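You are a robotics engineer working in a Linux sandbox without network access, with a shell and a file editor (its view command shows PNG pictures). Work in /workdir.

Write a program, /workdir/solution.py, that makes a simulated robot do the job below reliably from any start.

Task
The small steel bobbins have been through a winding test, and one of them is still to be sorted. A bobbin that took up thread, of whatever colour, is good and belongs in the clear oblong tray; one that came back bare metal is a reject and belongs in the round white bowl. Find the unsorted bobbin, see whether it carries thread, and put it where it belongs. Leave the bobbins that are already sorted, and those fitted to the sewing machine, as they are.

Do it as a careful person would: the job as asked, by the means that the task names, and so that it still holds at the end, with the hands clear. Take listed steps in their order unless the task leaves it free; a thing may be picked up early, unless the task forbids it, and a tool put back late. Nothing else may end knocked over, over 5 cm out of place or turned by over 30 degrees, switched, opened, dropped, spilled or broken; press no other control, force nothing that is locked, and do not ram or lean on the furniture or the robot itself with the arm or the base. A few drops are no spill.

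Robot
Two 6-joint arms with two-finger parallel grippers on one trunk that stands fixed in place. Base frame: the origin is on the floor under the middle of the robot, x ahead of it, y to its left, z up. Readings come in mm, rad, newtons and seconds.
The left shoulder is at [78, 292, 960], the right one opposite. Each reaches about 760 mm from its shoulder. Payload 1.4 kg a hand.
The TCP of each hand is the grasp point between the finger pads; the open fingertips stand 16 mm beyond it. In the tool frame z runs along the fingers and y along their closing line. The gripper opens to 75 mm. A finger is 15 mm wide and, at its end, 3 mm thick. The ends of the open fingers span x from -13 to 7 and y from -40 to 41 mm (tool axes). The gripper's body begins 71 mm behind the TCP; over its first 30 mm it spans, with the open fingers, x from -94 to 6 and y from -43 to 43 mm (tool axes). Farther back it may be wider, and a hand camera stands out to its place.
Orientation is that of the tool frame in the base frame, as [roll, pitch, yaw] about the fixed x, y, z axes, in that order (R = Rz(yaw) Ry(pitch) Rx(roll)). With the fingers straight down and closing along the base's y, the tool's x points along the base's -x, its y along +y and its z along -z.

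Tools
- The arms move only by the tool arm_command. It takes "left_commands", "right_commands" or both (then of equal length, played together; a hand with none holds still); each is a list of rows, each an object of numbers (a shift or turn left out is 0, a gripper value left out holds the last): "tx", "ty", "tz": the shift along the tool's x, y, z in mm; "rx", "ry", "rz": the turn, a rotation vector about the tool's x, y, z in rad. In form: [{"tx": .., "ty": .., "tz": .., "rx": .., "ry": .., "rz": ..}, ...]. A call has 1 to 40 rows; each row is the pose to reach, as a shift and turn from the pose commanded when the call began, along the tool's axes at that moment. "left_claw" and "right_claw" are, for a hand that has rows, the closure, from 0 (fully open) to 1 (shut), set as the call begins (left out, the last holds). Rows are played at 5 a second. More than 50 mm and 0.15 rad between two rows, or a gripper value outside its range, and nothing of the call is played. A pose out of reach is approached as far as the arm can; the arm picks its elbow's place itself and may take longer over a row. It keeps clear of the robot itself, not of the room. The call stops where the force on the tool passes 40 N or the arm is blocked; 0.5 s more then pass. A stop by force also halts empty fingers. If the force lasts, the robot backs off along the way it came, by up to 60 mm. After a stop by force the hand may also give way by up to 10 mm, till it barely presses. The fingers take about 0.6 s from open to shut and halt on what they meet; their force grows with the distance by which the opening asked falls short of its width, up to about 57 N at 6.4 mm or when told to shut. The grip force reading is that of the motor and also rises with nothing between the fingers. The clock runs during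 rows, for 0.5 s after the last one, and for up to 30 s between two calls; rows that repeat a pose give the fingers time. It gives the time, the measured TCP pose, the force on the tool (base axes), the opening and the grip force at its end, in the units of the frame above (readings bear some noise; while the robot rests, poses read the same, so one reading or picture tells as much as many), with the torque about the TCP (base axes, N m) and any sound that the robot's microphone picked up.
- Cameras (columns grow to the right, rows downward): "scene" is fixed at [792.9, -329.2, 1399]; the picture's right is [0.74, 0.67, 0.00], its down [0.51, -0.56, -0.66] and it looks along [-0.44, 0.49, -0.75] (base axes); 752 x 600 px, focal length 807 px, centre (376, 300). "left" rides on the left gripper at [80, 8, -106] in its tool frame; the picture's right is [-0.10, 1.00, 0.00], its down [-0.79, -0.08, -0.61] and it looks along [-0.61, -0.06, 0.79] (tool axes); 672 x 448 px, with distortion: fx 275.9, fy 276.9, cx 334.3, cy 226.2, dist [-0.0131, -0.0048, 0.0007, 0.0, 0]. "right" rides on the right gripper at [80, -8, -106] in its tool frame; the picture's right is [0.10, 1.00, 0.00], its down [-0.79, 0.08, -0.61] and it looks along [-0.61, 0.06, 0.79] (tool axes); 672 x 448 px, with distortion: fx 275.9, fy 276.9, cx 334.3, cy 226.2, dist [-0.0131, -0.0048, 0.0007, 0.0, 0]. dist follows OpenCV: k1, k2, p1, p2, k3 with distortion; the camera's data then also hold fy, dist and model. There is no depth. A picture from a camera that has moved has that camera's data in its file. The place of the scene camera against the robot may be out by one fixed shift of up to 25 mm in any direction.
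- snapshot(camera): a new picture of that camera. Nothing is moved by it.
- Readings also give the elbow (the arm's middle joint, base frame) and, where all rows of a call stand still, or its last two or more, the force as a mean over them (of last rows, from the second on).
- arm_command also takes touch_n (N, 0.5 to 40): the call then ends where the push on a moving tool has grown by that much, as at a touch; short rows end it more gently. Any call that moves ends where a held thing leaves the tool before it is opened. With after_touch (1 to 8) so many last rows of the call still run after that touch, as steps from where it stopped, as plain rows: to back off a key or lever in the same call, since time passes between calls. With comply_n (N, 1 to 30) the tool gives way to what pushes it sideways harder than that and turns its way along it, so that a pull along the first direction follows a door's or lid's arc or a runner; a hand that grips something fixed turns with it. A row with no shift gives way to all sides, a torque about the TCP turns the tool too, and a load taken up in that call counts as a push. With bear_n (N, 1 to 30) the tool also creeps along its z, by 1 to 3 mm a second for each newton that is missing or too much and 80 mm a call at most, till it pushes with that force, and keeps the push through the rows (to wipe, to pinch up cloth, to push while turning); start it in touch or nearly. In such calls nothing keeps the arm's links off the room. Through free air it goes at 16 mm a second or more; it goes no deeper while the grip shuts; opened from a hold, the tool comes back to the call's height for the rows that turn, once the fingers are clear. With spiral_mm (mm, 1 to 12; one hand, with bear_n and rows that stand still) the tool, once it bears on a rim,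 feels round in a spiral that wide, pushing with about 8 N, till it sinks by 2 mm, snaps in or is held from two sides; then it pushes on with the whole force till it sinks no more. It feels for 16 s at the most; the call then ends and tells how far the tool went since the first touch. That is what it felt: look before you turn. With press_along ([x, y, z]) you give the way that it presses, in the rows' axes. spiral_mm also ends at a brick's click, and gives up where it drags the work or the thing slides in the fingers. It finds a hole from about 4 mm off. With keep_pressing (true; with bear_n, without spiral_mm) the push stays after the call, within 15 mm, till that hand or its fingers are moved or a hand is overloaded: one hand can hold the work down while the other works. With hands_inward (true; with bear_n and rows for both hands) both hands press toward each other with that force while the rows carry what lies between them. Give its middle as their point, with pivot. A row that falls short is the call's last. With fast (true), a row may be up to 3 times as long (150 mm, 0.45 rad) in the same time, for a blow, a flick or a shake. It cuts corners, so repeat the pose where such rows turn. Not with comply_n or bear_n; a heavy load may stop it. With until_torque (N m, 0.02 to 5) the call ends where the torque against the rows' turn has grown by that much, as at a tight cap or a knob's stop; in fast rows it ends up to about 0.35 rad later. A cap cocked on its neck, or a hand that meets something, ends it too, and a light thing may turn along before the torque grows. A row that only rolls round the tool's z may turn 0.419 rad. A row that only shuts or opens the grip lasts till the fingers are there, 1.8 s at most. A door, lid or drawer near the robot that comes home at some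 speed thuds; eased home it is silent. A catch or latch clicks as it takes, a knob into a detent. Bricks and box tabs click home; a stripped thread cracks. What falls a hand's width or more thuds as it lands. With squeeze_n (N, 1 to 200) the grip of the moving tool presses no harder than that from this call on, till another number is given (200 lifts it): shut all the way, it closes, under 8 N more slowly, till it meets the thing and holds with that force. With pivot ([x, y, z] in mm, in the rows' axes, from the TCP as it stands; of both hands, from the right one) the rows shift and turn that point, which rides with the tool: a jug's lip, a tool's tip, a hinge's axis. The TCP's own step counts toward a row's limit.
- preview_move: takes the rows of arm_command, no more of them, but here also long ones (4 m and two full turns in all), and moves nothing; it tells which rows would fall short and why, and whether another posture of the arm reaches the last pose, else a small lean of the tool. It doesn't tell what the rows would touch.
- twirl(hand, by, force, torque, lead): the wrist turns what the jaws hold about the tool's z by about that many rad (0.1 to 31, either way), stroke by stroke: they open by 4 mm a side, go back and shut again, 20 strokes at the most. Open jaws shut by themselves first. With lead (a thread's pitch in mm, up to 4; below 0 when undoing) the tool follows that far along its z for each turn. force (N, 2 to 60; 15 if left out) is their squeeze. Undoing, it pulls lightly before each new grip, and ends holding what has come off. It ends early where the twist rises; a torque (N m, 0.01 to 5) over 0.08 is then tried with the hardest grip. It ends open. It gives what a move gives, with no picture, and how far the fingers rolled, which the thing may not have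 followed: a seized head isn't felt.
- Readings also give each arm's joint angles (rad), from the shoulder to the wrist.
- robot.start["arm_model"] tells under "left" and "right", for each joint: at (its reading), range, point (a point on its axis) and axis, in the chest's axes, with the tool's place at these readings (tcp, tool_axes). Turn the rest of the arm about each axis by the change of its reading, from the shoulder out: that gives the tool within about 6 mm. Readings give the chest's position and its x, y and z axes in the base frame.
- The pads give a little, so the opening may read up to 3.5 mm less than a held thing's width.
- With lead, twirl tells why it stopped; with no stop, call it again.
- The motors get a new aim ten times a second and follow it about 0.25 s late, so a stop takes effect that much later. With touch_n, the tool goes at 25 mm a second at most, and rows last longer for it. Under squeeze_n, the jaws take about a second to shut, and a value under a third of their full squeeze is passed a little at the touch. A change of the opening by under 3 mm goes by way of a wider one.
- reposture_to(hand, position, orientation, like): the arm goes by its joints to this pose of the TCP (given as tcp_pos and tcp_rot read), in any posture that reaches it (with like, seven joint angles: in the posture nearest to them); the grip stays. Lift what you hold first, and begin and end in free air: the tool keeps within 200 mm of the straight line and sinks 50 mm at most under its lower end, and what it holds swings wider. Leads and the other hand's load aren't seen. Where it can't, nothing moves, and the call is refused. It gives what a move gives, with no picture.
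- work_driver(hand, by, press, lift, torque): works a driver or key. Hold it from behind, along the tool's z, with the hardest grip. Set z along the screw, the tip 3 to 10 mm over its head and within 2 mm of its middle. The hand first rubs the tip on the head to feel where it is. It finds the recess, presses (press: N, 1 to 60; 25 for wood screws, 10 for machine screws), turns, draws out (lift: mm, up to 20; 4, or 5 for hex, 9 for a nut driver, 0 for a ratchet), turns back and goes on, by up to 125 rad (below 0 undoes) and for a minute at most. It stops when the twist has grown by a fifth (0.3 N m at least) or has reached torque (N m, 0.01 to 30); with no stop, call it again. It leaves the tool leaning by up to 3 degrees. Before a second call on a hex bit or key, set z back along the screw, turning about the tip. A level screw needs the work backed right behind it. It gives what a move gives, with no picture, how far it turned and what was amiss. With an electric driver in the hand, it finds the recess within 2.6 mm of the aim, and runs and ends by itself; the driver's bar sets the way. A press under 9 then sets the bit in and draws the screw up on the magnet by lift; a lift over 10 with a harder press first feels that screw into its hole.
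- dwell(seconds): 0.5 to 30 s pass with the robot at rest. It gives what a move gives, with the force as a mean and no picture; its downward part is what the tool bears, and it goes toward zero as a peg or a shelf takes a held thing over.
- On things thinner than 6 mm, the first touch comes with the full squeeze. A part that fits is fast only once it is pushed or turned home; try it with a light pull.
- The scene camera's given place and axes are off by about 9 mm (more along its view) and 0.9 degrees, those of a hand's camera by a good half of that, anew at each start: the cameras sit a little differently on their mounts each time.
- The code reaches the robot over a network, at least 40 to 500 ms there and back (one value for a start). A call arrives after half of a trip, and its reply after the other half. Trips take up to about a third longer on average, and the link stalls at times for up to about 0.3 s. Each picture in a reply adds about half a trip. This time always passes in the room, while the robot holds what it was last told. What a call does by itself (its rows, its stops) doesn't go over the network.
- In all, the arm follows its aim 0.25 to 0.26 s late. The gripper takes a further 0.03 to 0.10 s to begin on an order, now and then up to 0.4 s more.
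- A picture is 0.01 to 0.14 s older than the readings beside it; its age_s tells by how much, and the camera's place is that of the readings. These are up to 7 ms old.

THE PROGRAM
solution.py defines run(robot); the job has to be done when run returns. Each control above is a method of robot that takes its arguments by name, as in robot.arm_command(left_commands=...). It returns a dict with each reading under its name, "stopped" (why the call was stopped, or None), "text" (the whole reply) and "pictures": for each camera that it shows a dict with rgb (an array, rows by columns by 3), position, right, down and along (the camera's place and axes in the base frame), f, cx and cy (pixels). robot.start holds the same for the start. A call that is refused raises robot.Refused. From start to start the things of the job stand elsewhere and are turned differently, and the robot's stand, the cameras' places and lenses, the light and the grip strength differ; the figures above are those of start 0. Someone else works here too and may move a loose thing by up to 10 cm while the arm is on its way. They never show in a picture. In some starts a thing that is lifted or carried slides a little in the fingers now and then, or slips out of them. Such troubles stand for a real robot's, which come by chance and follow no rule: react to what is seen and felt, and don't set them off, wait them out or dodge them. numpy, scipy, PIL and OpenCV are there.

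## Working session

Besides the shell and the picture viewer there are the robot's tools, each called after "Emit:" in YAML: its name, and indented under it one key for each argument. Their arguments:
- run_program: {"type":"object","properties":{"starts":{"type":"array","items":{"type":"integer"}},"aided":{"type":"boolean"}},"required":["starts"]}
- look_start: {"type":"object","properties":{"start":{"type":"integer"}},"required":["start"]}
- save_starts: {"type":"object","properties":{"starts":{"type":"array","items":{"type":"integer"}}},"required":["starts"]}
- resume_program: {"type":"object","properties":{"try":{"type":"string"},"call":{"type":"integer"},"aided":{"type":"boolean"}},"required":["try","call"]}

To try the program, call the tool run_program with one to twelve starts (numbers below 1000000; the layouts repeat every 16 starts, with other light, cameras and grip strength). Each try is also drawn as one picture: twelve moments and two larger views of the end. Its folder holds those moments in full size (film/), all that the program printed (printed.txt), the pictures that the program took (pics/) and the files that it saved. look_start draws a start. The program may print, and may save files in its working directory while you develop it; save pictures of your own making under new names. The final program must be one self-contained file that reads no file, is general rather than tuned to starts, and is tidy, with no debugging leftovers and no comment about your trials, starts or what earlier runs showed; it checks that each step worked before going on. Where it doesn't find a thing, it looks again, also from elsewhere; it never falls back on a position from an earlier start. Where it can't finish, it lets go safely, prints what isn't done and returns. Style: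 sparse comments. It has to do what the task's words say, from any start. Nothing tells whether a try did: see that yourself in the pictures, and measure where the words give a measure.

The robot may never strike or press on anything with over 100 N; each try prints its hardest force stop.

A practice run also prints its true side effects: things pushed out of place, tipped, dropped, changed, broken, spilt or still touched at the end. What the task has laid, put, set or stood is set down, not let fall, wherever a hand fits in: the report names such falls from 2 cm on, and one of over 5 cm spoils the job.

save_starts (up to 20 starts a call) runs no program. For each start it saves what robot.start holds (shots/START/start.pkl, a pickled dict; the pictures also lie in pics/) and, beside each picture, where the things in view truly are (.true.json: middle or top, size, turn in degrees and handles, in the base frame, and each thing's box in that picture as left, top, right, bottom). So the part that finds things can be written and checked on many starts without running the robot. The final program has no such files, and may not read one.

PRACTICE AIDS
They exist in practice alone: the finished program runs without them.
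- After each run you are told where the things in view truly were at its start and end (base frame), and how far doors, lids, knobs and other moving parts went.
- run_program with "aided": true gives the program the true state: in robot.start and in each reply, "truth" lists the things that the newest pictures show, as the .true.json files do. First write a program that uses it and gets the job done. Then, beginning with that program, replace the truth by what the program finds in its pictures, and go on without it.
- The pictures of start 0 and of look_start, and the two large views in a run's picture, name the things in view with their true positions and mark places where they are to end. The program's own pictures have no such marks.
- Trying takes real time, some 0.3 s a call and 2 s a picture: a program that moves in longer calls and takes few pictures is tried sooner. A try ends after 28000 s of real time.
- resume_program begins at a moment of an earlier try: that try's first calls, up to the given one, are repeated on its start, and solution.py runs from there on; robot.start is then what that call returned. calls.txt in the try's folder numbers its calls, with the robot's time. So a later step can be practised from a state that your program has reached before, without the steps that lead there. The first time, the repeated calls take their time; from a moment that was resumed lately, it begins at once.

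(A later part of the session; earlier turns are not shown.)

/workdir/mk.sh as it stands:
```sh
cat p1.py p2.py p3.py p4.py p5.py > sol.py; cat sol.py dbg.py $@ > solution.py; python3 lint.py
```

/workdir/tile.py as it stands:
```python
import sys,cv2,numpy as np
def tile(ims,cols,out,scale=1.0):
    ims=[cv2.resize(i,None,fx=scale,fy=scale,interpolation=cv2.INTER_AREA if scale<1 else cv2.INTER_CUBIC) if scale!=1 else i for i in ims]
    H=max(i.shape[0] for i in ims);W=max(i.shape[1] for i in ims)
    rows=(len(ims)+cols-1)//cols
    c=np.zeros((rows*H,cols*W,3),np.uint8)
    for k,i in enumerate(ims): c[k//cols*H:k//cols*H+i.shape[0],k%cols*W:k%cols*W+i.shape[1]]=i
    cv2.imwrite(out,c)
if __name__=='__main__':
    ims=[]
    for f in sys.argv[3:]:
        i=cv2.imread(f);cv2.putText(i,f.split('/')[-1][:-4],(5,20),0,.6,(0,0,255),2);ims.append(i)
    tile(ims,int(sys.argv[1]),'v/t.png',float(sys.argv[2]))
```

```bash
cd /workdir && sh mk.sh && cp sol.py solution.py && python3 -c "
import importlib.util as u
s=u.spec_from_file_location('s','solution.py');m=u.module_from_spec(s);s.loader.exec_module(m);print('loads',callable(m.run))" && grep -n -E "open\(|pickle|truth|imwrite|print\(|#" solution.py; md5sum solution.py
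```

```text
undefined [] unused [] twice [] lines 1123 longest 115
loads True
13:# Lengths are in mm, tilts in degrees.
32:# Points in tool axes: the wrist's middle, the lowest corner of the fingers, a held bobbin's middle.
38:# Places to look from, for the left hand: x, y, height over the table, tilt.
712:        # A miss in free air is put down to the command, so that the next move makes up for it.
1095:                    print("While letting go:", setback)
1105:                print("Looking again:", setback)
1115:        print(f"Done: the bobbin is in the {job.goal.name}.")
1117:        print("Not done:", problem)
1123:            print(f"The {arm.side} hand is not parked:", setback)
87a6691428aacb0f3bafc1b57d669650  solution.py
```

Emit:
run_program:
  starts: [128,129,130,131,132,133,134,135,136,137,138,139]

```text
start 128: the program ran to its end; ended at 63 s after 27 calls; force stops 0; side effects: none; picture: runs/022_start128/film.png
truly, at the start (base frame, mm): empty bobbin middle [428.0, 101.0, 756.0], turned -45.0 degrees; bead bowl top [576.0, -81.0, 754.0], turned 51.0 degrees; bead bowl middle [576.0, -81.0, 771.0], turned 51.0 degrees; spindle cap middle [667.0, -349.0, 925.0], turned -90.0 degrees; top thread bobbin middle [675.0, -349.0, 924.0], turned -90.0 degrees; bobbin cover middle [684.0, -270.0, 802.0], slid to 0.0 (shut 0.0, open 34.0); thimble middle [650.0, 290.0, 760.0], turned -90.0 degrees; dotted fabric piece middle [711.0, -236.0, 802.0]; needle bar middle [720.0, -271.0, 854.0], slid to 0.1 (shut 0.0, open 15.0); floral fabric piece middle [712.0, -235.0, 800.0]; sewing light button middle [685.0, -392.0, 930.0], slid to -0.0 (shut 0.0, open 2.0); presser foot middle [725.0, -271.0, 820.0], slid to 0.5 (shut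 0.0, open 7.0); speed switch middle [678.0, -401.0, 905.0], slid to 0.0 (shut 0.0, open 10.0); marking chalk middle [648.0, 381.0, 753.0], turned -70.0 degrees; sewing machine middle [714.0, -321.0, 879.0], turned -90.0 degrees; presser foot lever middle [758.0, -273.0, 859.0], turned to -0.0 degrees (shut 0.0, open 75.0)
truly, at the end (base frame, mm): empty bobbin middle [577.0, -81.0, 760.0], turned -71.0 degrees; bead bowl top [577.0, -81.0, 754.0], turned 51.0 degrees; start and stop button middle [671.0, -400.0, 854.0], slid to -0.0 (shut 0.0, open 2.0); marking chalk middle [648.0, 381.0, 753.0], turned -70.0 degrees; thimble middle [650.0, 290.0, 760.0], turned -90.0 degrees
truly, parts that move: bobbin cover slides from 0 (shut) to 34 (open) mm: 0 at the start, 0 to 0 on the way, 0 at the end; needle bar slides from 0 (shut) to 15 (open) mm: 0.1 at the start, 0.1 to 0.1 on the way, 0.1 at the end; sewing light button slides from 0 (shut) to 2 (open) mm: -0 at the start, -0 to -0 on the way, -0 at the end; presser foot slides from 0 (shut) to 7 (open) mm: 0.5 at the start, 0.5 to 0.5 on the way, 0.5 at the end; speed switch slides from 0 (shut) to 10 (open) mm: 0 at the start, 0 to 0 on the way, 0 at the end; presser foot lever turns from 0 (shut) to 75 (open) degrees: -0 at the start, -0 to -0 on the way, -0 at the end; start and stop button slides from 0 (shut) to 2 (open) mm: -0 at the start, -0 to -0 on the way, -0 at the end
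Done: the bobbin is in the bowl.

start 129: the program ran to its end; ended at 74 s after 41 calls; force stops 0; side effects: none; picture: runs/022_start129/film.png
truly, at the start (base frame, mm): empty bobbin middle [536.0, 70.0, 756.0], turned 95.0 degrees; bead bowl top [591.0, -23.0, 754.0], turned 16.0 degrees; bead bowl middle [591.0, -23.0, 771.0], turned 16.0 degrees; thread tension knob middle [666.0, -300.0, 924.0], turned to 135.0 degrees (shut 0.0, open 270.0); spindle cap middle [667.0, -349.0, 925.0], turned -90.0 degrees; bobbin cover middle [684.0, -270.0, 802.0], slid to 0.0 (shut 0.0, open 34.0); thimble middle [650.0, 290.0, 760.0], turned -90.0 degrees; top thread bobbin middle [675.0, -349.0, 924.0], turned -90.0 degrees; dotted fabric piece middle [711.0, -236.0, 802.0]; needle bar middle [720.0, -271.0, 854.0], slid to 0.1 (shut 0.0, open 15.0)
truly, at the end (base frame, mm): empty bobbin middle [591.0, -25.0, 760.0], turned 94.0 degrees; bead bowl top [587.0, -22.0, 754.0], turned 21.0 degrees; spindle cap middle [667.0, -349.0, 925.0], turned -90.0 degrees; thread tension knob middle [666.0, -300.0, 924.0], turned to 135.0 degrees (shut 0.0, open 270.0); top thread bobbin middle [675.0, -349.0, 924.0], turned -90.0 degrees; speed switch middle [678.0, -401.0, 905.0], slid to 0.0 (shut 0.0, open 10.0); start and stop button middle [671.0, -400.0, 854.0], slid to -0.0 (shut 0.0, open 2.0)
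truly, parts that move: thread tension knob turns from 0 (shut) to 270 (open) degrees: 135 at the start, 135 to 135 on the way, 135 at the end; bobbin cover slides from 0 (shut) to 34 (open) mm: 0 at the start, 0 to 0 on the way, 0 at the end; needle bar slides from 0 (shut) to 15 (open) mm: 0.1 at the start, 0.1 to 0.1 on the way, 0.1 at the end; speed switch slides from 0 (shut) to 10 (open) mm: 0 at the start, 0 to 0 on the way, 0 at the end; sewing light button slides from 0 (shut) to 2 (open) mm: -0 at the start, -0 to -0 on the way, -0 at the end; start and stop button slides from 0 (shut) to 2 (open) mm: -0 at the start, -0 to -0 on the way, -0 at the end; presser foot slides from 0 (shut) to 7 (open) mm: 0.5 at the start, 0.5 to 0.5 on the way, 0.5 at the end
Done: the bobbin is in the bowl.

start 130: the program ran to its end; ended at 90 s after 43 calls; force stops 0; side effects: none; picture: runs/022_start130/film.png
truly, at the start (base frame, mm): empty bobbin middle [429.0, -9.0, 756.0], turned -170.0 degrees; bead bowl top [479.0, -158.0, 754.0], turned -126.0 degrees; bead bowl middle [479.0, -158.0, 771.0], turned -126.0 degrees; thread tension knob middle [616.0, -350.0, 924.0], turned to 135.0 degrees (shut 0.0, open 270.0); marking chalk middle [598.0, 331.0, 753.0], turned -70.0 degrees; spindle cap middle [617.0, -399.0, 925.0], turned -90.0 degrees; top thread bobbin middle [625.0, -399.0, 924.0], turned -90.0 degrees; bobbin cover middle [634.0, -320.0, 802.0], slid to 0.0 (shut 0.0, open 34.0); dotted fabric piece middle [661.0, -286.0, 802.0]; needle bar middle [670.0, -321.0, 854.0], slid to 0.1 (shut 0.0, open 15.0); floral fabric piece middle [662.0, -285.0, 800.0]; presser foot middle [675.0, -321.0, 820.0], slid to 0.5 (shut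 0.0, open 7.0); sewing light button middle [634.0, -442.0, 930.0], slid to -0.0 (shut 0.0, open 2.0); thimble middle [600.0, 240.0, 760.0], turned -90.0 degrees; speed switch middle [628.0, -451.0, 905.0], slid to 0.0 (shut 0.0, open 10.0); sewing machine middle [664.0, -371.0, 879.0], turned -90.0 degrees
truly, at the end (base frame, mm): empty bobbin middle [485.0, -161.0, 760.0], turned 175.0 degrees; bead bowl top [480.0, -158.0, 754.0], turned -126.0 degrees; thread tension knob middle [616.0, -350.0, 924.0], turned to 135.0 degrees (shut 0.0, open 270.0); spindle cap middle [617.0, -399.0, 925.0], turned -90.0 degrees; bead bowl middle [480.0, -158.0, 771.0], turned -126.0 degrees; top thread bobbin middle [625.0, -399.0, 924.0], turned -90.0 degrees; start and stop button middle [621.0, -450.0, 854.0], slid to -0.0 (shut 0.0, open 2.0); bobbin cover middle [634.0, -320.0, 802.0], slid to 0.0 (shut 0.0, open 34.0); sewing machine middle [664.0, -371.0, 879.0], turned -90.0 degrees; needle bar middle [670.0, -321.0, 854.0], slid to 0.1 (shut 0.0, open 15.0); dotted fabric piece middle [661.0, -286.0, 802.0]; floral fabric piece middle [662.0, -285.0, 800.0]; presser foot middle [675.0, -321.0, 820.0], slid to 0.5 (shut 0.0, open 7.0); lint brush middle [591.0, -566.0, 754.0], turned -82.0 degrees
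truly, parts that move: thread tension knob turns from 0 (shut) to 270 (open) degrees: 135 at the start, 135 to 135 on the way, 135 at the end; bobbin cover slides from 0 (shut) to 34 (open) mm: 0 at the start, 0 to 0 on the way, 0 at the end; needle bar slides from 0 (shut) to 15 (open) mm: 0.1 at the start, 0.1 to 0.1 on the way, 0.1 at the end; presser foot slides from 0 (shut) to 7 (open) mm: 0.5 at the start, 0.5 to 0.5 on the way, 0.5 at the end; sewing light button slides from 0 (shut) to 2 (open) mm: -0 at the start, -0 to -0 on the way, -0 at the end; speed switch slides from 0 (shut) to 10 (open) mm: 0 at the start, 0 to 0 on the way, 0 at the end; presser foot lever turns from 0 (shut) to 75 (open) degrees: -0 at the start, -0 to -0 on the way, -0 at the end; start and stop button slides from 0 (shut) to 2 (open) mm: -0 at the start, -0 to -0 on the way, -0 at the end
Looking again: the bobbin is no longer where it was
Done: the bobbin is in the bowl.

start 131: the program ran to its end; ended at 117 s after 63 calls; force stops 0; side effects: none; picture: runs/022_start131/film.png
truly, at the start (base frame, mm): empty bobbin middle [551.0, 116.0, 756.0], turned 147.0 degrees; bead bowl top [498.0, -195.0, 754.0], turned -73.0 degrees; bead bowl middle [498.0, -195.0, 771.0], turned -73.0 degrees; thimble middle [650.0, 240.0, 760.0], turned -90.0 degrees; marking chalk middle [648.0, 331.0, 753.0], turned -70.0 degrees
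truly, at the end (base frame, mm): empty bobbin middle [489.0, -195.0, 760.0], turned 116.0 degrees; bead bowl top [498.0, -193.0, 754.0], turned -73.0 degrees; bead bowl middle [498.0, -193.0, 771.0], turned -73.0 degrees; thread tension knob middle [666.0, -350.0, 924.0], turned to 135.0 degrees (shut 0.0, open 270.0); spindle cap middle [667.0, -399.0, 925.0], turned -90.0 degrees; top thread bobbin middle [675.0, -399.0, 924.0], turned -90.0 degrees; speed switch middle [678.0, -451.0, 905.0], slid to 0.0 (shut 0.0, open 10.0); sewing light button middle [684.0, -442.0, 930.0], slid to -0.0 (shut 0.0, open 2.0); start and stop button middle [671.0, -450.0, 854.0], slid to -0.0 (shut 0.0, open 2.0)
truly, parts that move: speed switch slides from 0 (shut) to 10 (open) mm: 0 at the start, 0 to 0 on the way, 0 at the end; start and stop button slides from 0 (shut) to 2 (open) mm: -0 at the start, -0 to -0 on the way, -0 at the end; bobbin cover slides from 0 (shut) to 34 (open) mm: 0 at the start, 0 to 0 on the way, 0 at the end; needle bar slides from 0 (shut) to 15 (open) mm: 0.1 at the start, 0.1 to 0.1 on the way, 0.1 at the end; presser foot slides from 0 (shut) to 7 (open) mm: 0.5 at the start, 0.5 to 0.5 on the way, 0.5 at the end; thread tension knob turns from 0 (shut) to 270 (open) degrees: 135 at the start, 135 to 135 on the way, 135 at the end; sewing light button slides from 0 (shut) to 2 (open) mm: -0 at the start, -0 to -0 on the way, -0 at the end; bobbin winder spindle turns from 0 (shut) to 360 (open) degrees: -0 at the start, -0 to -0 on the way, -0 at the end
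Looking again: the bobbin is no longer where it was
Done: the bobbin is in the bowl.

start 132: the program ran to its end; ended at 85 s after 38 calls; force stops 0; side effects: none; picture: runs/022_start132/film.png
truly, at the start (base frame, mm): empty bobbin middle [340.0, 29.0, 756.0], turned -100.0 degrees; bead bowl top [534.0, -110.0, 754.0], turned 172.0 degrees; bead bowl middle [534.0, -110.0, 771.0], turned 172.0 degrees; thread tension knob middle [616.0, -300.0, 924.0], turned to 135.0 degrees (shut 0.0, open 270.0); spindle cap middle [617.0, -349.0, 925.0], turned -90.0 degrees; thimble middle [600.0, 290.0, 760.0], turned -90.0 degrees; top thread bobbin middle [625.0, -349.0, 924.0], turned -90.0 degrees; bobbin cover middle [634.0, -270.0, 802.0], slid to 0.0 (shut 0.0, open 34.0); sewing light button middle [635.0, -392.0, 930.0], slid to -0.0 (shut 0.0, open 2.0); speed switch middle [628.0, -401.0, 905.0], slid to 0.0 (shut 0.0, open 10.0); needle bar middle [670.0, -271.0, 854.0], slid to 0.1 (shut 0.0, open 15.0); start and stop button middle [621.0, -400.0, 854.0], slid to -0.0 (shut 0.0, open 2.0); dotted fabric piece middle [661.0, -236.0, 802.0]; floral fabric piece middle [662.0, -235.0, 800.0]; marking chalk middle [598.0, 381.0, 753.0], turned -70.0 degrees; bobbin winder spindle middle [672.0, -382.0, 974.0], turned to -0.0 degrees (shut 0.0, open 360.0)
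truly, at the end (base frame, mm): empty bobbin middle [537.0, -113.0, 760.0], turned -127.0 degrees; bead bowl top [536.0, -111.0, 754.0], turned 172.0 degrees; spindle cap middle [617.0, -349.0, 925.0], turned -90.0 degrees; thread tension knob middle [616.0, -300.0, 924.0], turned to 135.0 degrees (shut 0.0, open 270.0); top thread bobbin middle [625.0, -349.0, 924.0], turned -90.0 degrees; speed switch middle [628.0, -401.0, 905.0], slid to 0.0 (shut 0.0, open 10.0); sewing light button middle [635.0, -392.0, 930.0], slid to -0.0 (shut 0.0, open 2.0); start and stop button middle [621.0, -400.0, 854.0], slid to -0.0 (shut 0.0, open 2.0); marking chalk middle [598.0, 381.0, 753.0], turned -70.0 degrees; bobbin winder spindle middle [672.0, -382.0, 974.0], turned to -0.0 degrees (shut 0.0, open 360.0); handwheel middle [666.0, -443.0, 908.0], turned to -0.0 degrees (shut 0.0, open 360.0); bobbin cover middle [634.0, -270.0, 802.0], slid to 0.0 (shut 0.0, open 34.0); sewing machine middle [664.0, -321.0, 879.0], turned -90.0 degrees; bead bowl middle [536.0, -111.0, 771.0], turned 172.0 degrees; lint brush middle [591.0, -516.0, 754.0], turned -82.0 degrees; needle bar middle [670.0, -271.0, 854.0], slid to 0.1 (shut 0.0, open 15.0)
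truly, parts that move: thread tension knob turns from 0 (shut) to 270 (open) degrees: 135 at the start, 135 to 135 on the way, 135 at the end; bobbin cover slides from 0 (shut) to 34 (open) mm: 0 at the start, 0 to 0 on the way, 0 at the end; sewing light button slides from 0 (shut) to 2 (open) mm: -0 at the start, -0 to -0 on the way, -0 at the end; speed switch slides from 0 (shut) to 10 (open) mm: 0 at the start, 0 to 0 on the way, 0 at the end; needle bar slides from 0 (shut) to 15 (open) mm: 0.1 at the start, 0.1 to 0.1 on the way, 0.1 at the end; start and stop button slides from 0 (shut) to 2 (open) mm: -0 at the start, -0 to -0 on the way, -0 at the end; bobbin winder spindle turns from 0 (shut) to 360 (open) degrees: -0 at the start, -0 to -0 on the way, -0 at the end; presser foot slides from 0 (shut) to 7 (open) mm: 0.5 at the start, 0.5 to 0.5 on the way, 0.5 at the end
Looking again: the bobbin is no longer where it was
Done: the bobbin is in the bowl.

start 133: the program ran to its end; ended at 55 s after 27 calls; force stops 0; side effects: none; picture: runs/022_start133/film.png
truly, at the start (base frame, mm): empty bobbin middle [525.0, -31.0, 756.0], turned 84.0 degrees; bead bowl top [573.0, -254.0, 754.0], turned 118.0 degrees; bead bowl middle [573.0, -254.0, 771.0], turned 118.0 degrees; thread tension knob middle [666.0, -350.0, 924.0], turned to 135.0 degrees (shut 0.0, open 270.0); spindle cap middle [667.0, -399.0, 925.0], turned -90.0 degrees; top thread bobbin middle [675.0, -399.0, 924.0], turned -90.0 degrees; thimble middle [650.0, 240.0, 760.0], turned -90.0 degrees; bobbin cover middle [684.0, -320.0, 802.0], slid to 0.0 (shut 0.0, open 34.0); sewing light button middle [684.0, -442.0, 930.0], slid to -0.0 (shut 0.0, open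 2.0); needle bar middle [720.0, -321.0, 854.0], slid to 0.1 (shut 0.0, open 15.0); speed switch middle [678.0, -451.0, 905.0], slid to 0.0 (shut 0.0, open 10.0); dotted fabric piece middle [711.0, -286.0, 802.0]; floral fabric piece middle [712.0, -285.0, 800.0]; start and stop button middle [671.0, -450.0, 854.0], slid to -0.0 (shut 0.0, open 2.0); presser foot middle [725.0, -321.0, 820.0], slid to 0.5 (shut 0.0, open 7.0); sewing machine middle [714.0, -371.0, 879.0], turned -90.0 degrees
truly, at the end (base frame, mm): empty bobbin middle [574.0, -257.0, 760.0], turned 61.0 degrees; bead bowl top [573.0, -255.0, 754.0], turned 118.0 degrees; bead bowl middle [573.0, -255.0, 771.0], turned 118.0 degrees; thread tension knob middle [666.0, -350.0, 924.0], turned to 135.0 degrees (shut 0.0, open 270.0); spindle cap middle [667.0, -399.0, 925.0], turned -90.0 degrees; top thread bobbin middle [675.0, -399.0, 924.0], turned -90.0 degrees; speed switch middle [678.0, -451.0, 905.0], slid to 0.0 (shut 0.0, open 10.0); sewing light button middle [684.0, -442.0, 930.0], slid to -0.0 (shut 0.0, open 2.0); start and stop button middle [671.0, -450.0, 854.0], slid to -0.0 (shut 0.0, open 2.0); bobbin cover middle [684.0, -320.0, 802.0], slid to 0.0 (shut 0.0, open 34.0)
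truly, parts that move: thread tension knob turns from 0 (shut) to 270 (open) degrees: 135 at the start, 135 to 135 on the way, 135 at the end; bobbin cover slides from 0 (shut) to 34 (open) mm: 0 at the start, 0 to 0 on the way, 0 at the end; sewing light button slides from 0 (shut) to 2 (open) mm: -0 at the start, -0 to -0 on the way, -0 at the end; needle bar slides from 0 (shut) to 15 (open) mm: 0.1 at the start, 0.1 to 0.1 on the way, 0.1 at the end; speed switch slides from 0 (shut) to 10 (open) mm: 0 at the start, 0 to 0 on the way, 0 at the end; start and stop button slides from 0 (shut) to 2 (open) mm: -0 at the start, -0 to -0 on the way, -0 at the end; presser foot slides from 0 (shut) to 7 (open) mm: 0.5 at the start, 0.5 to 0.5 on the way, 0.5 at the end; presser foot lever turns from 0 (shut) to 75 (open) degrees: -0 at the start, -0 to -0 on the way, -0 at the end
Done: the bobbin is in the bowl.

start 134: the program ran to its end; ended at 56 s after 27 calls; force stops 0; side effects: none; picture: runs/022_start134/film.png
truly, at the start (base frame, mm): empty bobbin middle [352.0, 151.0, 756.0], turned 149.0 degrees; bead bowl top [428.0, -192.0, 754.0], turned -52.0 degrees; bead bowl middle [428.0, -192.0, 771.0], turned -52.0 degrees; thread tension knob middle [616.0, -300.0, 924.0], turned to 135.0 degrees (shut 0.0, open 270.0); bobbin cover middle [634.0, -270.0, 802.0], slid to 0.0 (shut 0.0, open 34.0); sewing light button middle [635.0, -392.0, 930.0], slid to -0.0 (shut 0.0, open 2.0); dotted fabric piece middle [661.0, -236.0, 802.0]; start and stop button middle [621.0, -400.0, 854.0], slid to -0.0 (shut 0.0, open 2.0); floral fabric piece middle [662.0, -235.0, 800.0]; presser foot middle [675.0, -271.0, 820.0], slid to 0.5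 (shut 0.0, open 7.0); sewing machine middle [664.0, -321.0, 879.0], turned -90.0 degrees; bobbin winder spindle middle [672.0, -382.0, 974.0], turned to -0.0 degrees (shut 0.0, open 360.0); handwheel middle [666.0, -443.0, 908.0], turned to -0.0 degrees (shut 0.0, open 360.0)
truly, at the end (base frame, mm): empty bobbin middle [426.0, -194.0, 760.0], turned 109.0 degrees; bead bowl top [429.0, -194.0, 754.0], turned -50.0 degrees; bead bowl middle [429.0, -194.0, 771.0], turned -50.0 degrees; thread tension knob middle [616.0, -300.0, 924.0], turned to 135.0 degrees (shut 0.0, open 270.0); start and stop button middle [621.0, -400.0, 854.0], slid to -0.0 (shut 0.0, open 2.0); marking chalk middle [598.0, 381.0, 753.0], turned -70.0 degrees; bobbin winder spindle middle [672.0, -382.0, 974.0], turned to -0.0 degrees (shut 0.0, open 360.0); sewing machine middle [664.0, -321.0, 879.0], turned -90.0 degrees; lint brush middle [591.0, -516.0, 754.0], turned -82.0 degrees; dotted fabric piece middle [661.0, -236.0, 802.0]
truly, parts that move: thread tension knob turns from 0 (shut) to 270 (open) degrees: 135 at the start, 135 to 135 on the way, 135 at the end; bobbin cover slides from 0 (shut) to 34 (open) mm: 0 at the start, 0 to 0 on the way, 0 at the end; sewing light button slides from 0 (shut) to 2 (open) mm: -0 at the start, -0 to -0 on the way, -0 at the end; start and stop button slides from 0 (shut) to 2 (open) mm: -0 at the start, -0 to -0 on the way, -0 at the end; presser foot slides from 0 (shut) to 7 (open) mm: 0.5 at the start, 0.5 to 0.5 on the way, 0.5 at the end; bobbin winder spindle turns from 0 (shut) to 360 (open) degrees: -0 at the start, -0 to -0 on the way, -0 at the end; handwheel turns from 0 (shut) to 360 (open) degrees: -0 at the start, -0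 to -0 on the way, -0 at the end; thread take-up lever turns from 0 (shut) to 60 (open) degrees: 0 at the start, 0 to 0 on the way, 0 at the end
Done: the bobbin is in the bowl.

start 135: the program ran to its end; ended at 102 s after 51 calls; force stops 0; side effects: none; picture: runs/022_start135/film.png
truly, at the start (base frame, mm): empty bobbin middle [581.0, 193.0, 756.0], turned 103.0 degrees; bead bowl top [608.0, -108.0, 754.0], turned 145.0 degrees; bead bowl middle [608.0, -108.0, 771.0], turned 145.0 degrees
truly, at the end (base frame, mm): empty bobbin middle [609.0, -110.0, 760.0], turned 61.0 degrees; bead bowl top [608.0, -108.0, 754.0], turned 145.0 degrees
truly, parts that move: bobbin cover slides from 0 (shut) to 34 (open) mm: 0 at the start, 0 to 0 on the way, 0 at the end; thread tension knob turns from 0 (shut) to 270 (open) degrees: 135 at the start, 135 to 135 on the way, 135 at the end; needle bar slides from 0 (shut) to 15 (open) mm: 0.1 at the start, 0.1 to 0.1 on the way, 0.1 at the end; presser foot slides from 0 (shut) to 7 (open) mm: 0.5 at the start, 0.5 to 0.5 on the way, 0.5 at the end; presser foot lever turns from 0 (shut) to 75 (open) degrees: -0 at the start, -0 to -0 on the way, -0 at the end
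Done: the bobbin is in the bowl.

start 136: the program ran to its end; ended at 68 s after 32 calls; force stops 0; side effects: none; picture: runs/022_start136/film.png
truly, at the start (base frame, mm): empty bobbin middle [481.0, 141.0, 756.0], turned 12.0 degrees; bead bowl top [437.0, -167.0, 754.0], turned 72.0 degrees; bead bowl middle [437.0, -167.0, 771.0], turned 72.0 degrees; thimble middle [600.0, 290.0, 760.0], turned -90.0 degrees; marking chalk middle [598.0, 381.0, 753.0], turned -70.0 degrees; bobbin of yellow thread middle [729.0, 171.0, 760.0], turned -42.0 degrees; bobbin of blue thread middle [729.0, 202.0, 760.0], turned -68.0 degrees; bobbin of white thread middle [729.0, 233.0, 760.0], turned -46.0 degrees; thread tension knob middle [616.0, -300.0, 924.0], turned to 135.0 degrees (shut 0.0, open 270.0); bobbin tray middle [745.0, 185.0, 755.0], turned -90.0 degrees; button tray middle [700.0, 360.0, 757.0], turned -90.0 degrees; pin dish middle [730.0, 30.0, 756.0], turned -90.0 degrees; bobbin of pink thread middle [761.0, 171.0, 760.0], turned -81.0 degrees; bobbin of green thread middle [761.0, 202.0, 760.0], turned -41.0 degrees; bobbin of black thread middle [761.0, 233.0, 760.0], turned -45.0 degrees
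truly, at the end (base frame, mm): empty bobbin middle [435.0, -168.0, 760.0], turned -26.0 degrees; bead bowl top [437.0, -167.0, 754.0], turned 72.0 degrees; bead bowl middle [437.0, -167.0, 771.0], turned 72.0 degrees; speed switch middle [628.0, -401.0, 905.0], slid to 0.0 (shut 0.0, open 10.0); start and stop button middle [621.0, -400.0, 854.0], slid to -0.0 (shut 0.0, open 2.0); handwheel middle [666.0, -443.0, 908.0], turned to -0.0 degrees (shut 0.0, open 360.0); bobbin cover middle [634.0, -270.0, 802.0], slid to 0.0 (shut 0.0, open 34.0); sewing machine middle [664.0, -321.0, 879.0], turned -90.0 degrees; lint brush middle [591.0, -516.0, 754.0], turned -82.0 degrees; needle bar middle [670.0, -271.0, 854.0], slid to 0.1 (shut 0.0, open 15.0); presser foot middle [675.0, -271.0, 820.0], slid to 0.5 (shut 0.0, open 7.0); dotted fabric piece middle [661.0, -236.0, 802.0]; floral fabric piece middle [662.0, -235.0, 800.0]
truly, parts that move: thread tension knob turns from 0 (shut) to 270 (open) degrees: 135 at the start, 135 to 135 on the way, 135 at the end; sewing light button slides from 0 (shut) to 2 (open) mm: -0 at the start, -0 to -0 on the way, -0 at the end; bobbin winder spindle turns from 0 (shut) to 360 (open) degrees: -0 at the start, -0 to -0 on the way, -0 at the end; handwheel turns from 0 (shut) to 360 (open) degrees: -0 at the start, -0 to -0 on the way, -0 at the end; bobbin cover slides from 0 (shut) to 34 (open) mm: 0 at the start, 0 to 0 on the way, 0 at the end; needle bar slides from 0 (shut) to 15 (open) mm: 0.1 at the start, 0.1 to 0.1 on the way, 0.1 at the end; start and stop button slides from 0 (shut) to 2 (open) mm: -0 at the start, -0 to -0 on the way, -0 at the end; presser foot slides from 0 (shut) to 7 (open) mm: 0.5 at the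 start, 0.5 to 0.5 on the way, 0.5 at the end
Looking again: the bobbin is no longer where it was
Done: the bobbin is in the bowl.

start 137: the program ran to its end; ended at 51 s after 26 calls; force stops 0; side effects: none; picture: runs/022_start137/film.png
truly, at the start (base frame, mm): empty bobbin middle [495.0, 60.0, 756.0], turned -64.0 degrees; bead bowl top [428.0, -225.0, 754.0], turned 132.0 degrees; bead bowl middle [428.0, -225.0, 771.0], turned 132.0 degrees; thread tension knob middle [666.0, -350.0, 924.0], turned to 135.0 degrees (shut 0.0, open 270.0); spindle cap middle [667.0, -399.0, 925.0], turned -90.0 degrees; top thread bobbin middle [675.0, -399.0, 924.0], turned -90.0 degrees; bobbin cover middle [684.0, -320.0, 802.0], slid to 0.0 (shut 0.0, open 34.0); dotted fabric piece middle [711.0, -286.0, 802.0]; floral fabric piece middle [712.0, -285.0, 800.0]; needle bar middle [720.0, -321.0, 854.0], slid to 0.1 (shut 0.0, open 15.0); sewing light button middle [684.0, -442.0, 930.0], slid to -0.0 (shut 0.0, open 2.0); speed switch middle [678.0, -451.0, 905.0], slid to 0.0 (shut 0.0, open 10.0); presser foot middle [725.0, -321.0, 820.0], slid to 0.5 (shut 0.0, open 7.0); start and stop button middle [671.0, -450.0, 854.0], slid to -0.0 (shut 0.0, open 2.0); sewing machine middle [714.0, -371.0, 879.0], turned -90.0 degrees; marking chalk middle [648.0, 331.0, 753.0], turned -70.0 degrees
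truly, at the end (base frame, mm): empty bobbin middle [428.0, -225.0, 760.0], turned -92.0 degrees; bead bowl top [429.0, -225.0, 754.0], turned 132.0 degrees; bead bowl middle [429.0, -225.0, 771.0], turned 132.0 degrees; marking chalk middle [648.0, 331.0, 753.0], turned -70.0 degrees
truly, parts that move: thread tension knob turns from 0 (shut) to 270 (open) degrees: 135 at the start, 135 to 135 on the way, 135 at the end; bobbin cover slides from 0 (shut) to 34 (open) mm: 0 at the start, 0 to 0 on the way, 0 at the end; needle bar slides from 0 (shut) to 15 (open) mm: 0.1 at the start, 0.1 to 0.1 on the way, 0.1 at the end; sewing light button slides from 0 (shut) to 2 (open) mm: -0 at the start, -0 to -0 on the way, -0 at the end; speed switch slides from 0 (shut) to 10 (open) mm: 0 at the start, 0 to 0 on the way, 0 at the end; presser foot slides from 0 (shut) to 7 (open) mm: 0.5 at the start, 0.5 to 0.5 on the way, 0.5 at the end; start and stop button slides from 0 (shut) to 2 (open) mm: -0 at the start, -0 to -0 on the way, -0 at the end; presser foot lever turns from 0 (shut) to 75 (open) degrees: -0 at the start, -0 to -0 on the way, -0 at the end
Done: the bobbin is in the bowl.

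start 138: the program ran to its end; ended at 98 s after 49 calls; force stops 0; side effects: none; picture: runs/022_start138/film.png
truly, at the start (base frame, mm): empty bobbin middle [519.0, 250.0, 756.0], turned 81.0 degrees; bead bowl top [569.0, -121.0, 754.0], turned -132.0 degrees; bead bowl middle [569.0, -121.0, 771.0], turned -132.0 degrees; thread tension knob middle [666.0, -250.0, 924.0], turned to 135.0 degrees (shut 0.0, open 270.0)
truly, at the end (base frame, mm): empty bobbin middle [569.0, -125.0, 760.0], turned 46.0 degrees; bead bowl top [570.0, -121.0, 754.0], turned -132.0 degrees; top thread bobbin middle [675.0, -299.0, 924.0], turned -90.0 degrees; thread tension knob middle [666.0, -250.0, 924.0], turned to 135.0 degrees (shut 0.0, open 270.0); bead bowl middle [570.0, -121.0, 771.0], turned -132.0 degrees; lint brush middle [641.0, -466.0, 754.0], turned -82.0 degrees
truly, parts that move: thread tension knob turns from 0 (shut) to 270 (open) degrees: 135 at the start, 135 to 135 on the way, 135 at the end; start and stop button slides from 0 (shut) to 2 (open) mm: -0 at the start, -0 to -0 on the way, -0 at the end; bobbin cover slides from 0 (shut) to 34 (open) mm: 0 at the start, 0 to 0 on the way, 0 at the end; needle bar slides from 0 (shut) to 15 (open) mm: 0.1 at the start, 0.1 to 0.1 on the way, 0.1 at the end; presser foot slides from 0 (shut) to 7 (open) mm: 0.5 at the start, 0.5 to 0.5 on the way, 0.5 at the end; presser foot lever turns from 0 (shut) to 75 (open) degrees: -0 at the start, -0 to -0 on the way, -0 at the end; thread take-up lever turns from 0 (shut) to 60 (open) degrees: 0 at the start, 0 to 0 on the way, 0 at the end
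Done: the bobbin is in the bowl.

start 139: the program ran to its end; ended at 71 s after 34 calls; force stops 0; side effects: none; picture: runs/022_start139/film.png
truly, at the start (base frame, mm): empty bobbin middle [607.0, 100.0, 756.0], turned 118.0 degrees; bead bowl top [541.0, -55.0, 754.0], turned -99.0 degrees; bead bowl middle [541.0, -55.0, 771.0], turned -99.0 degrees
truly, at the end (base frame, mm): empty bobbin middle [548.0, -59.0, 760.0], turned 102.0 degrees; bead bowl top [541.0, -55.0, 754.0], turned -99.0 degrees; thread tension knob middle [716.0, -350.0, 924.0], turned to 135.0 degrees (shut 0.0, open 270.0); spindle cap middle [717.0, -399.0, 925.0], turned -90.0 degrees
truly, parts that move: thread tension knob turns from 0 (shut) to 270 (open) degrees: 135 at the start, 135 to 135 on the way, 135 at the end; bobbin cover slides from 0 (shut) to 34 (open) mm: 0 at the start, 0 to 0 on the way, 0 at the end; needle bar slides from 0 (shut) to 15 (open) mm: 0.1 at the start, 0.1 to 0.1 on the way, 0.1 at the end; presser foot slides from 0 (shut) to 7 (open) mm: 0.5 at the start, 0.5 to 0.5 on the way, 0.5 at the end; presser foot lever turns from 0 (shut) to 75 (open) degrees: -0 at the start, -0 to -0 on the way, -0 at the end
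Done: the bobbin is in the bowl.
```

```bash
cd /workdir && cat > ends.py <<'E'
import sys,glob,cv2
from tile import tile
ims=[]
for d in sorted(glob.glob(f'runs/{sys.argv[1]}_*')):
    f=sorted(glob.glob(d+'/pics/*.png'))[-1]
    i=cv2.imread(f)[0:260,170:500].copy();cv2.putText(i,d.split('start')[1],(5,20),0,.7,(0,0,255),2);ims.append(i)
tile(ims,4,'v/t.png')
E
python3 ends.py 022
```

```text
(no output)
```

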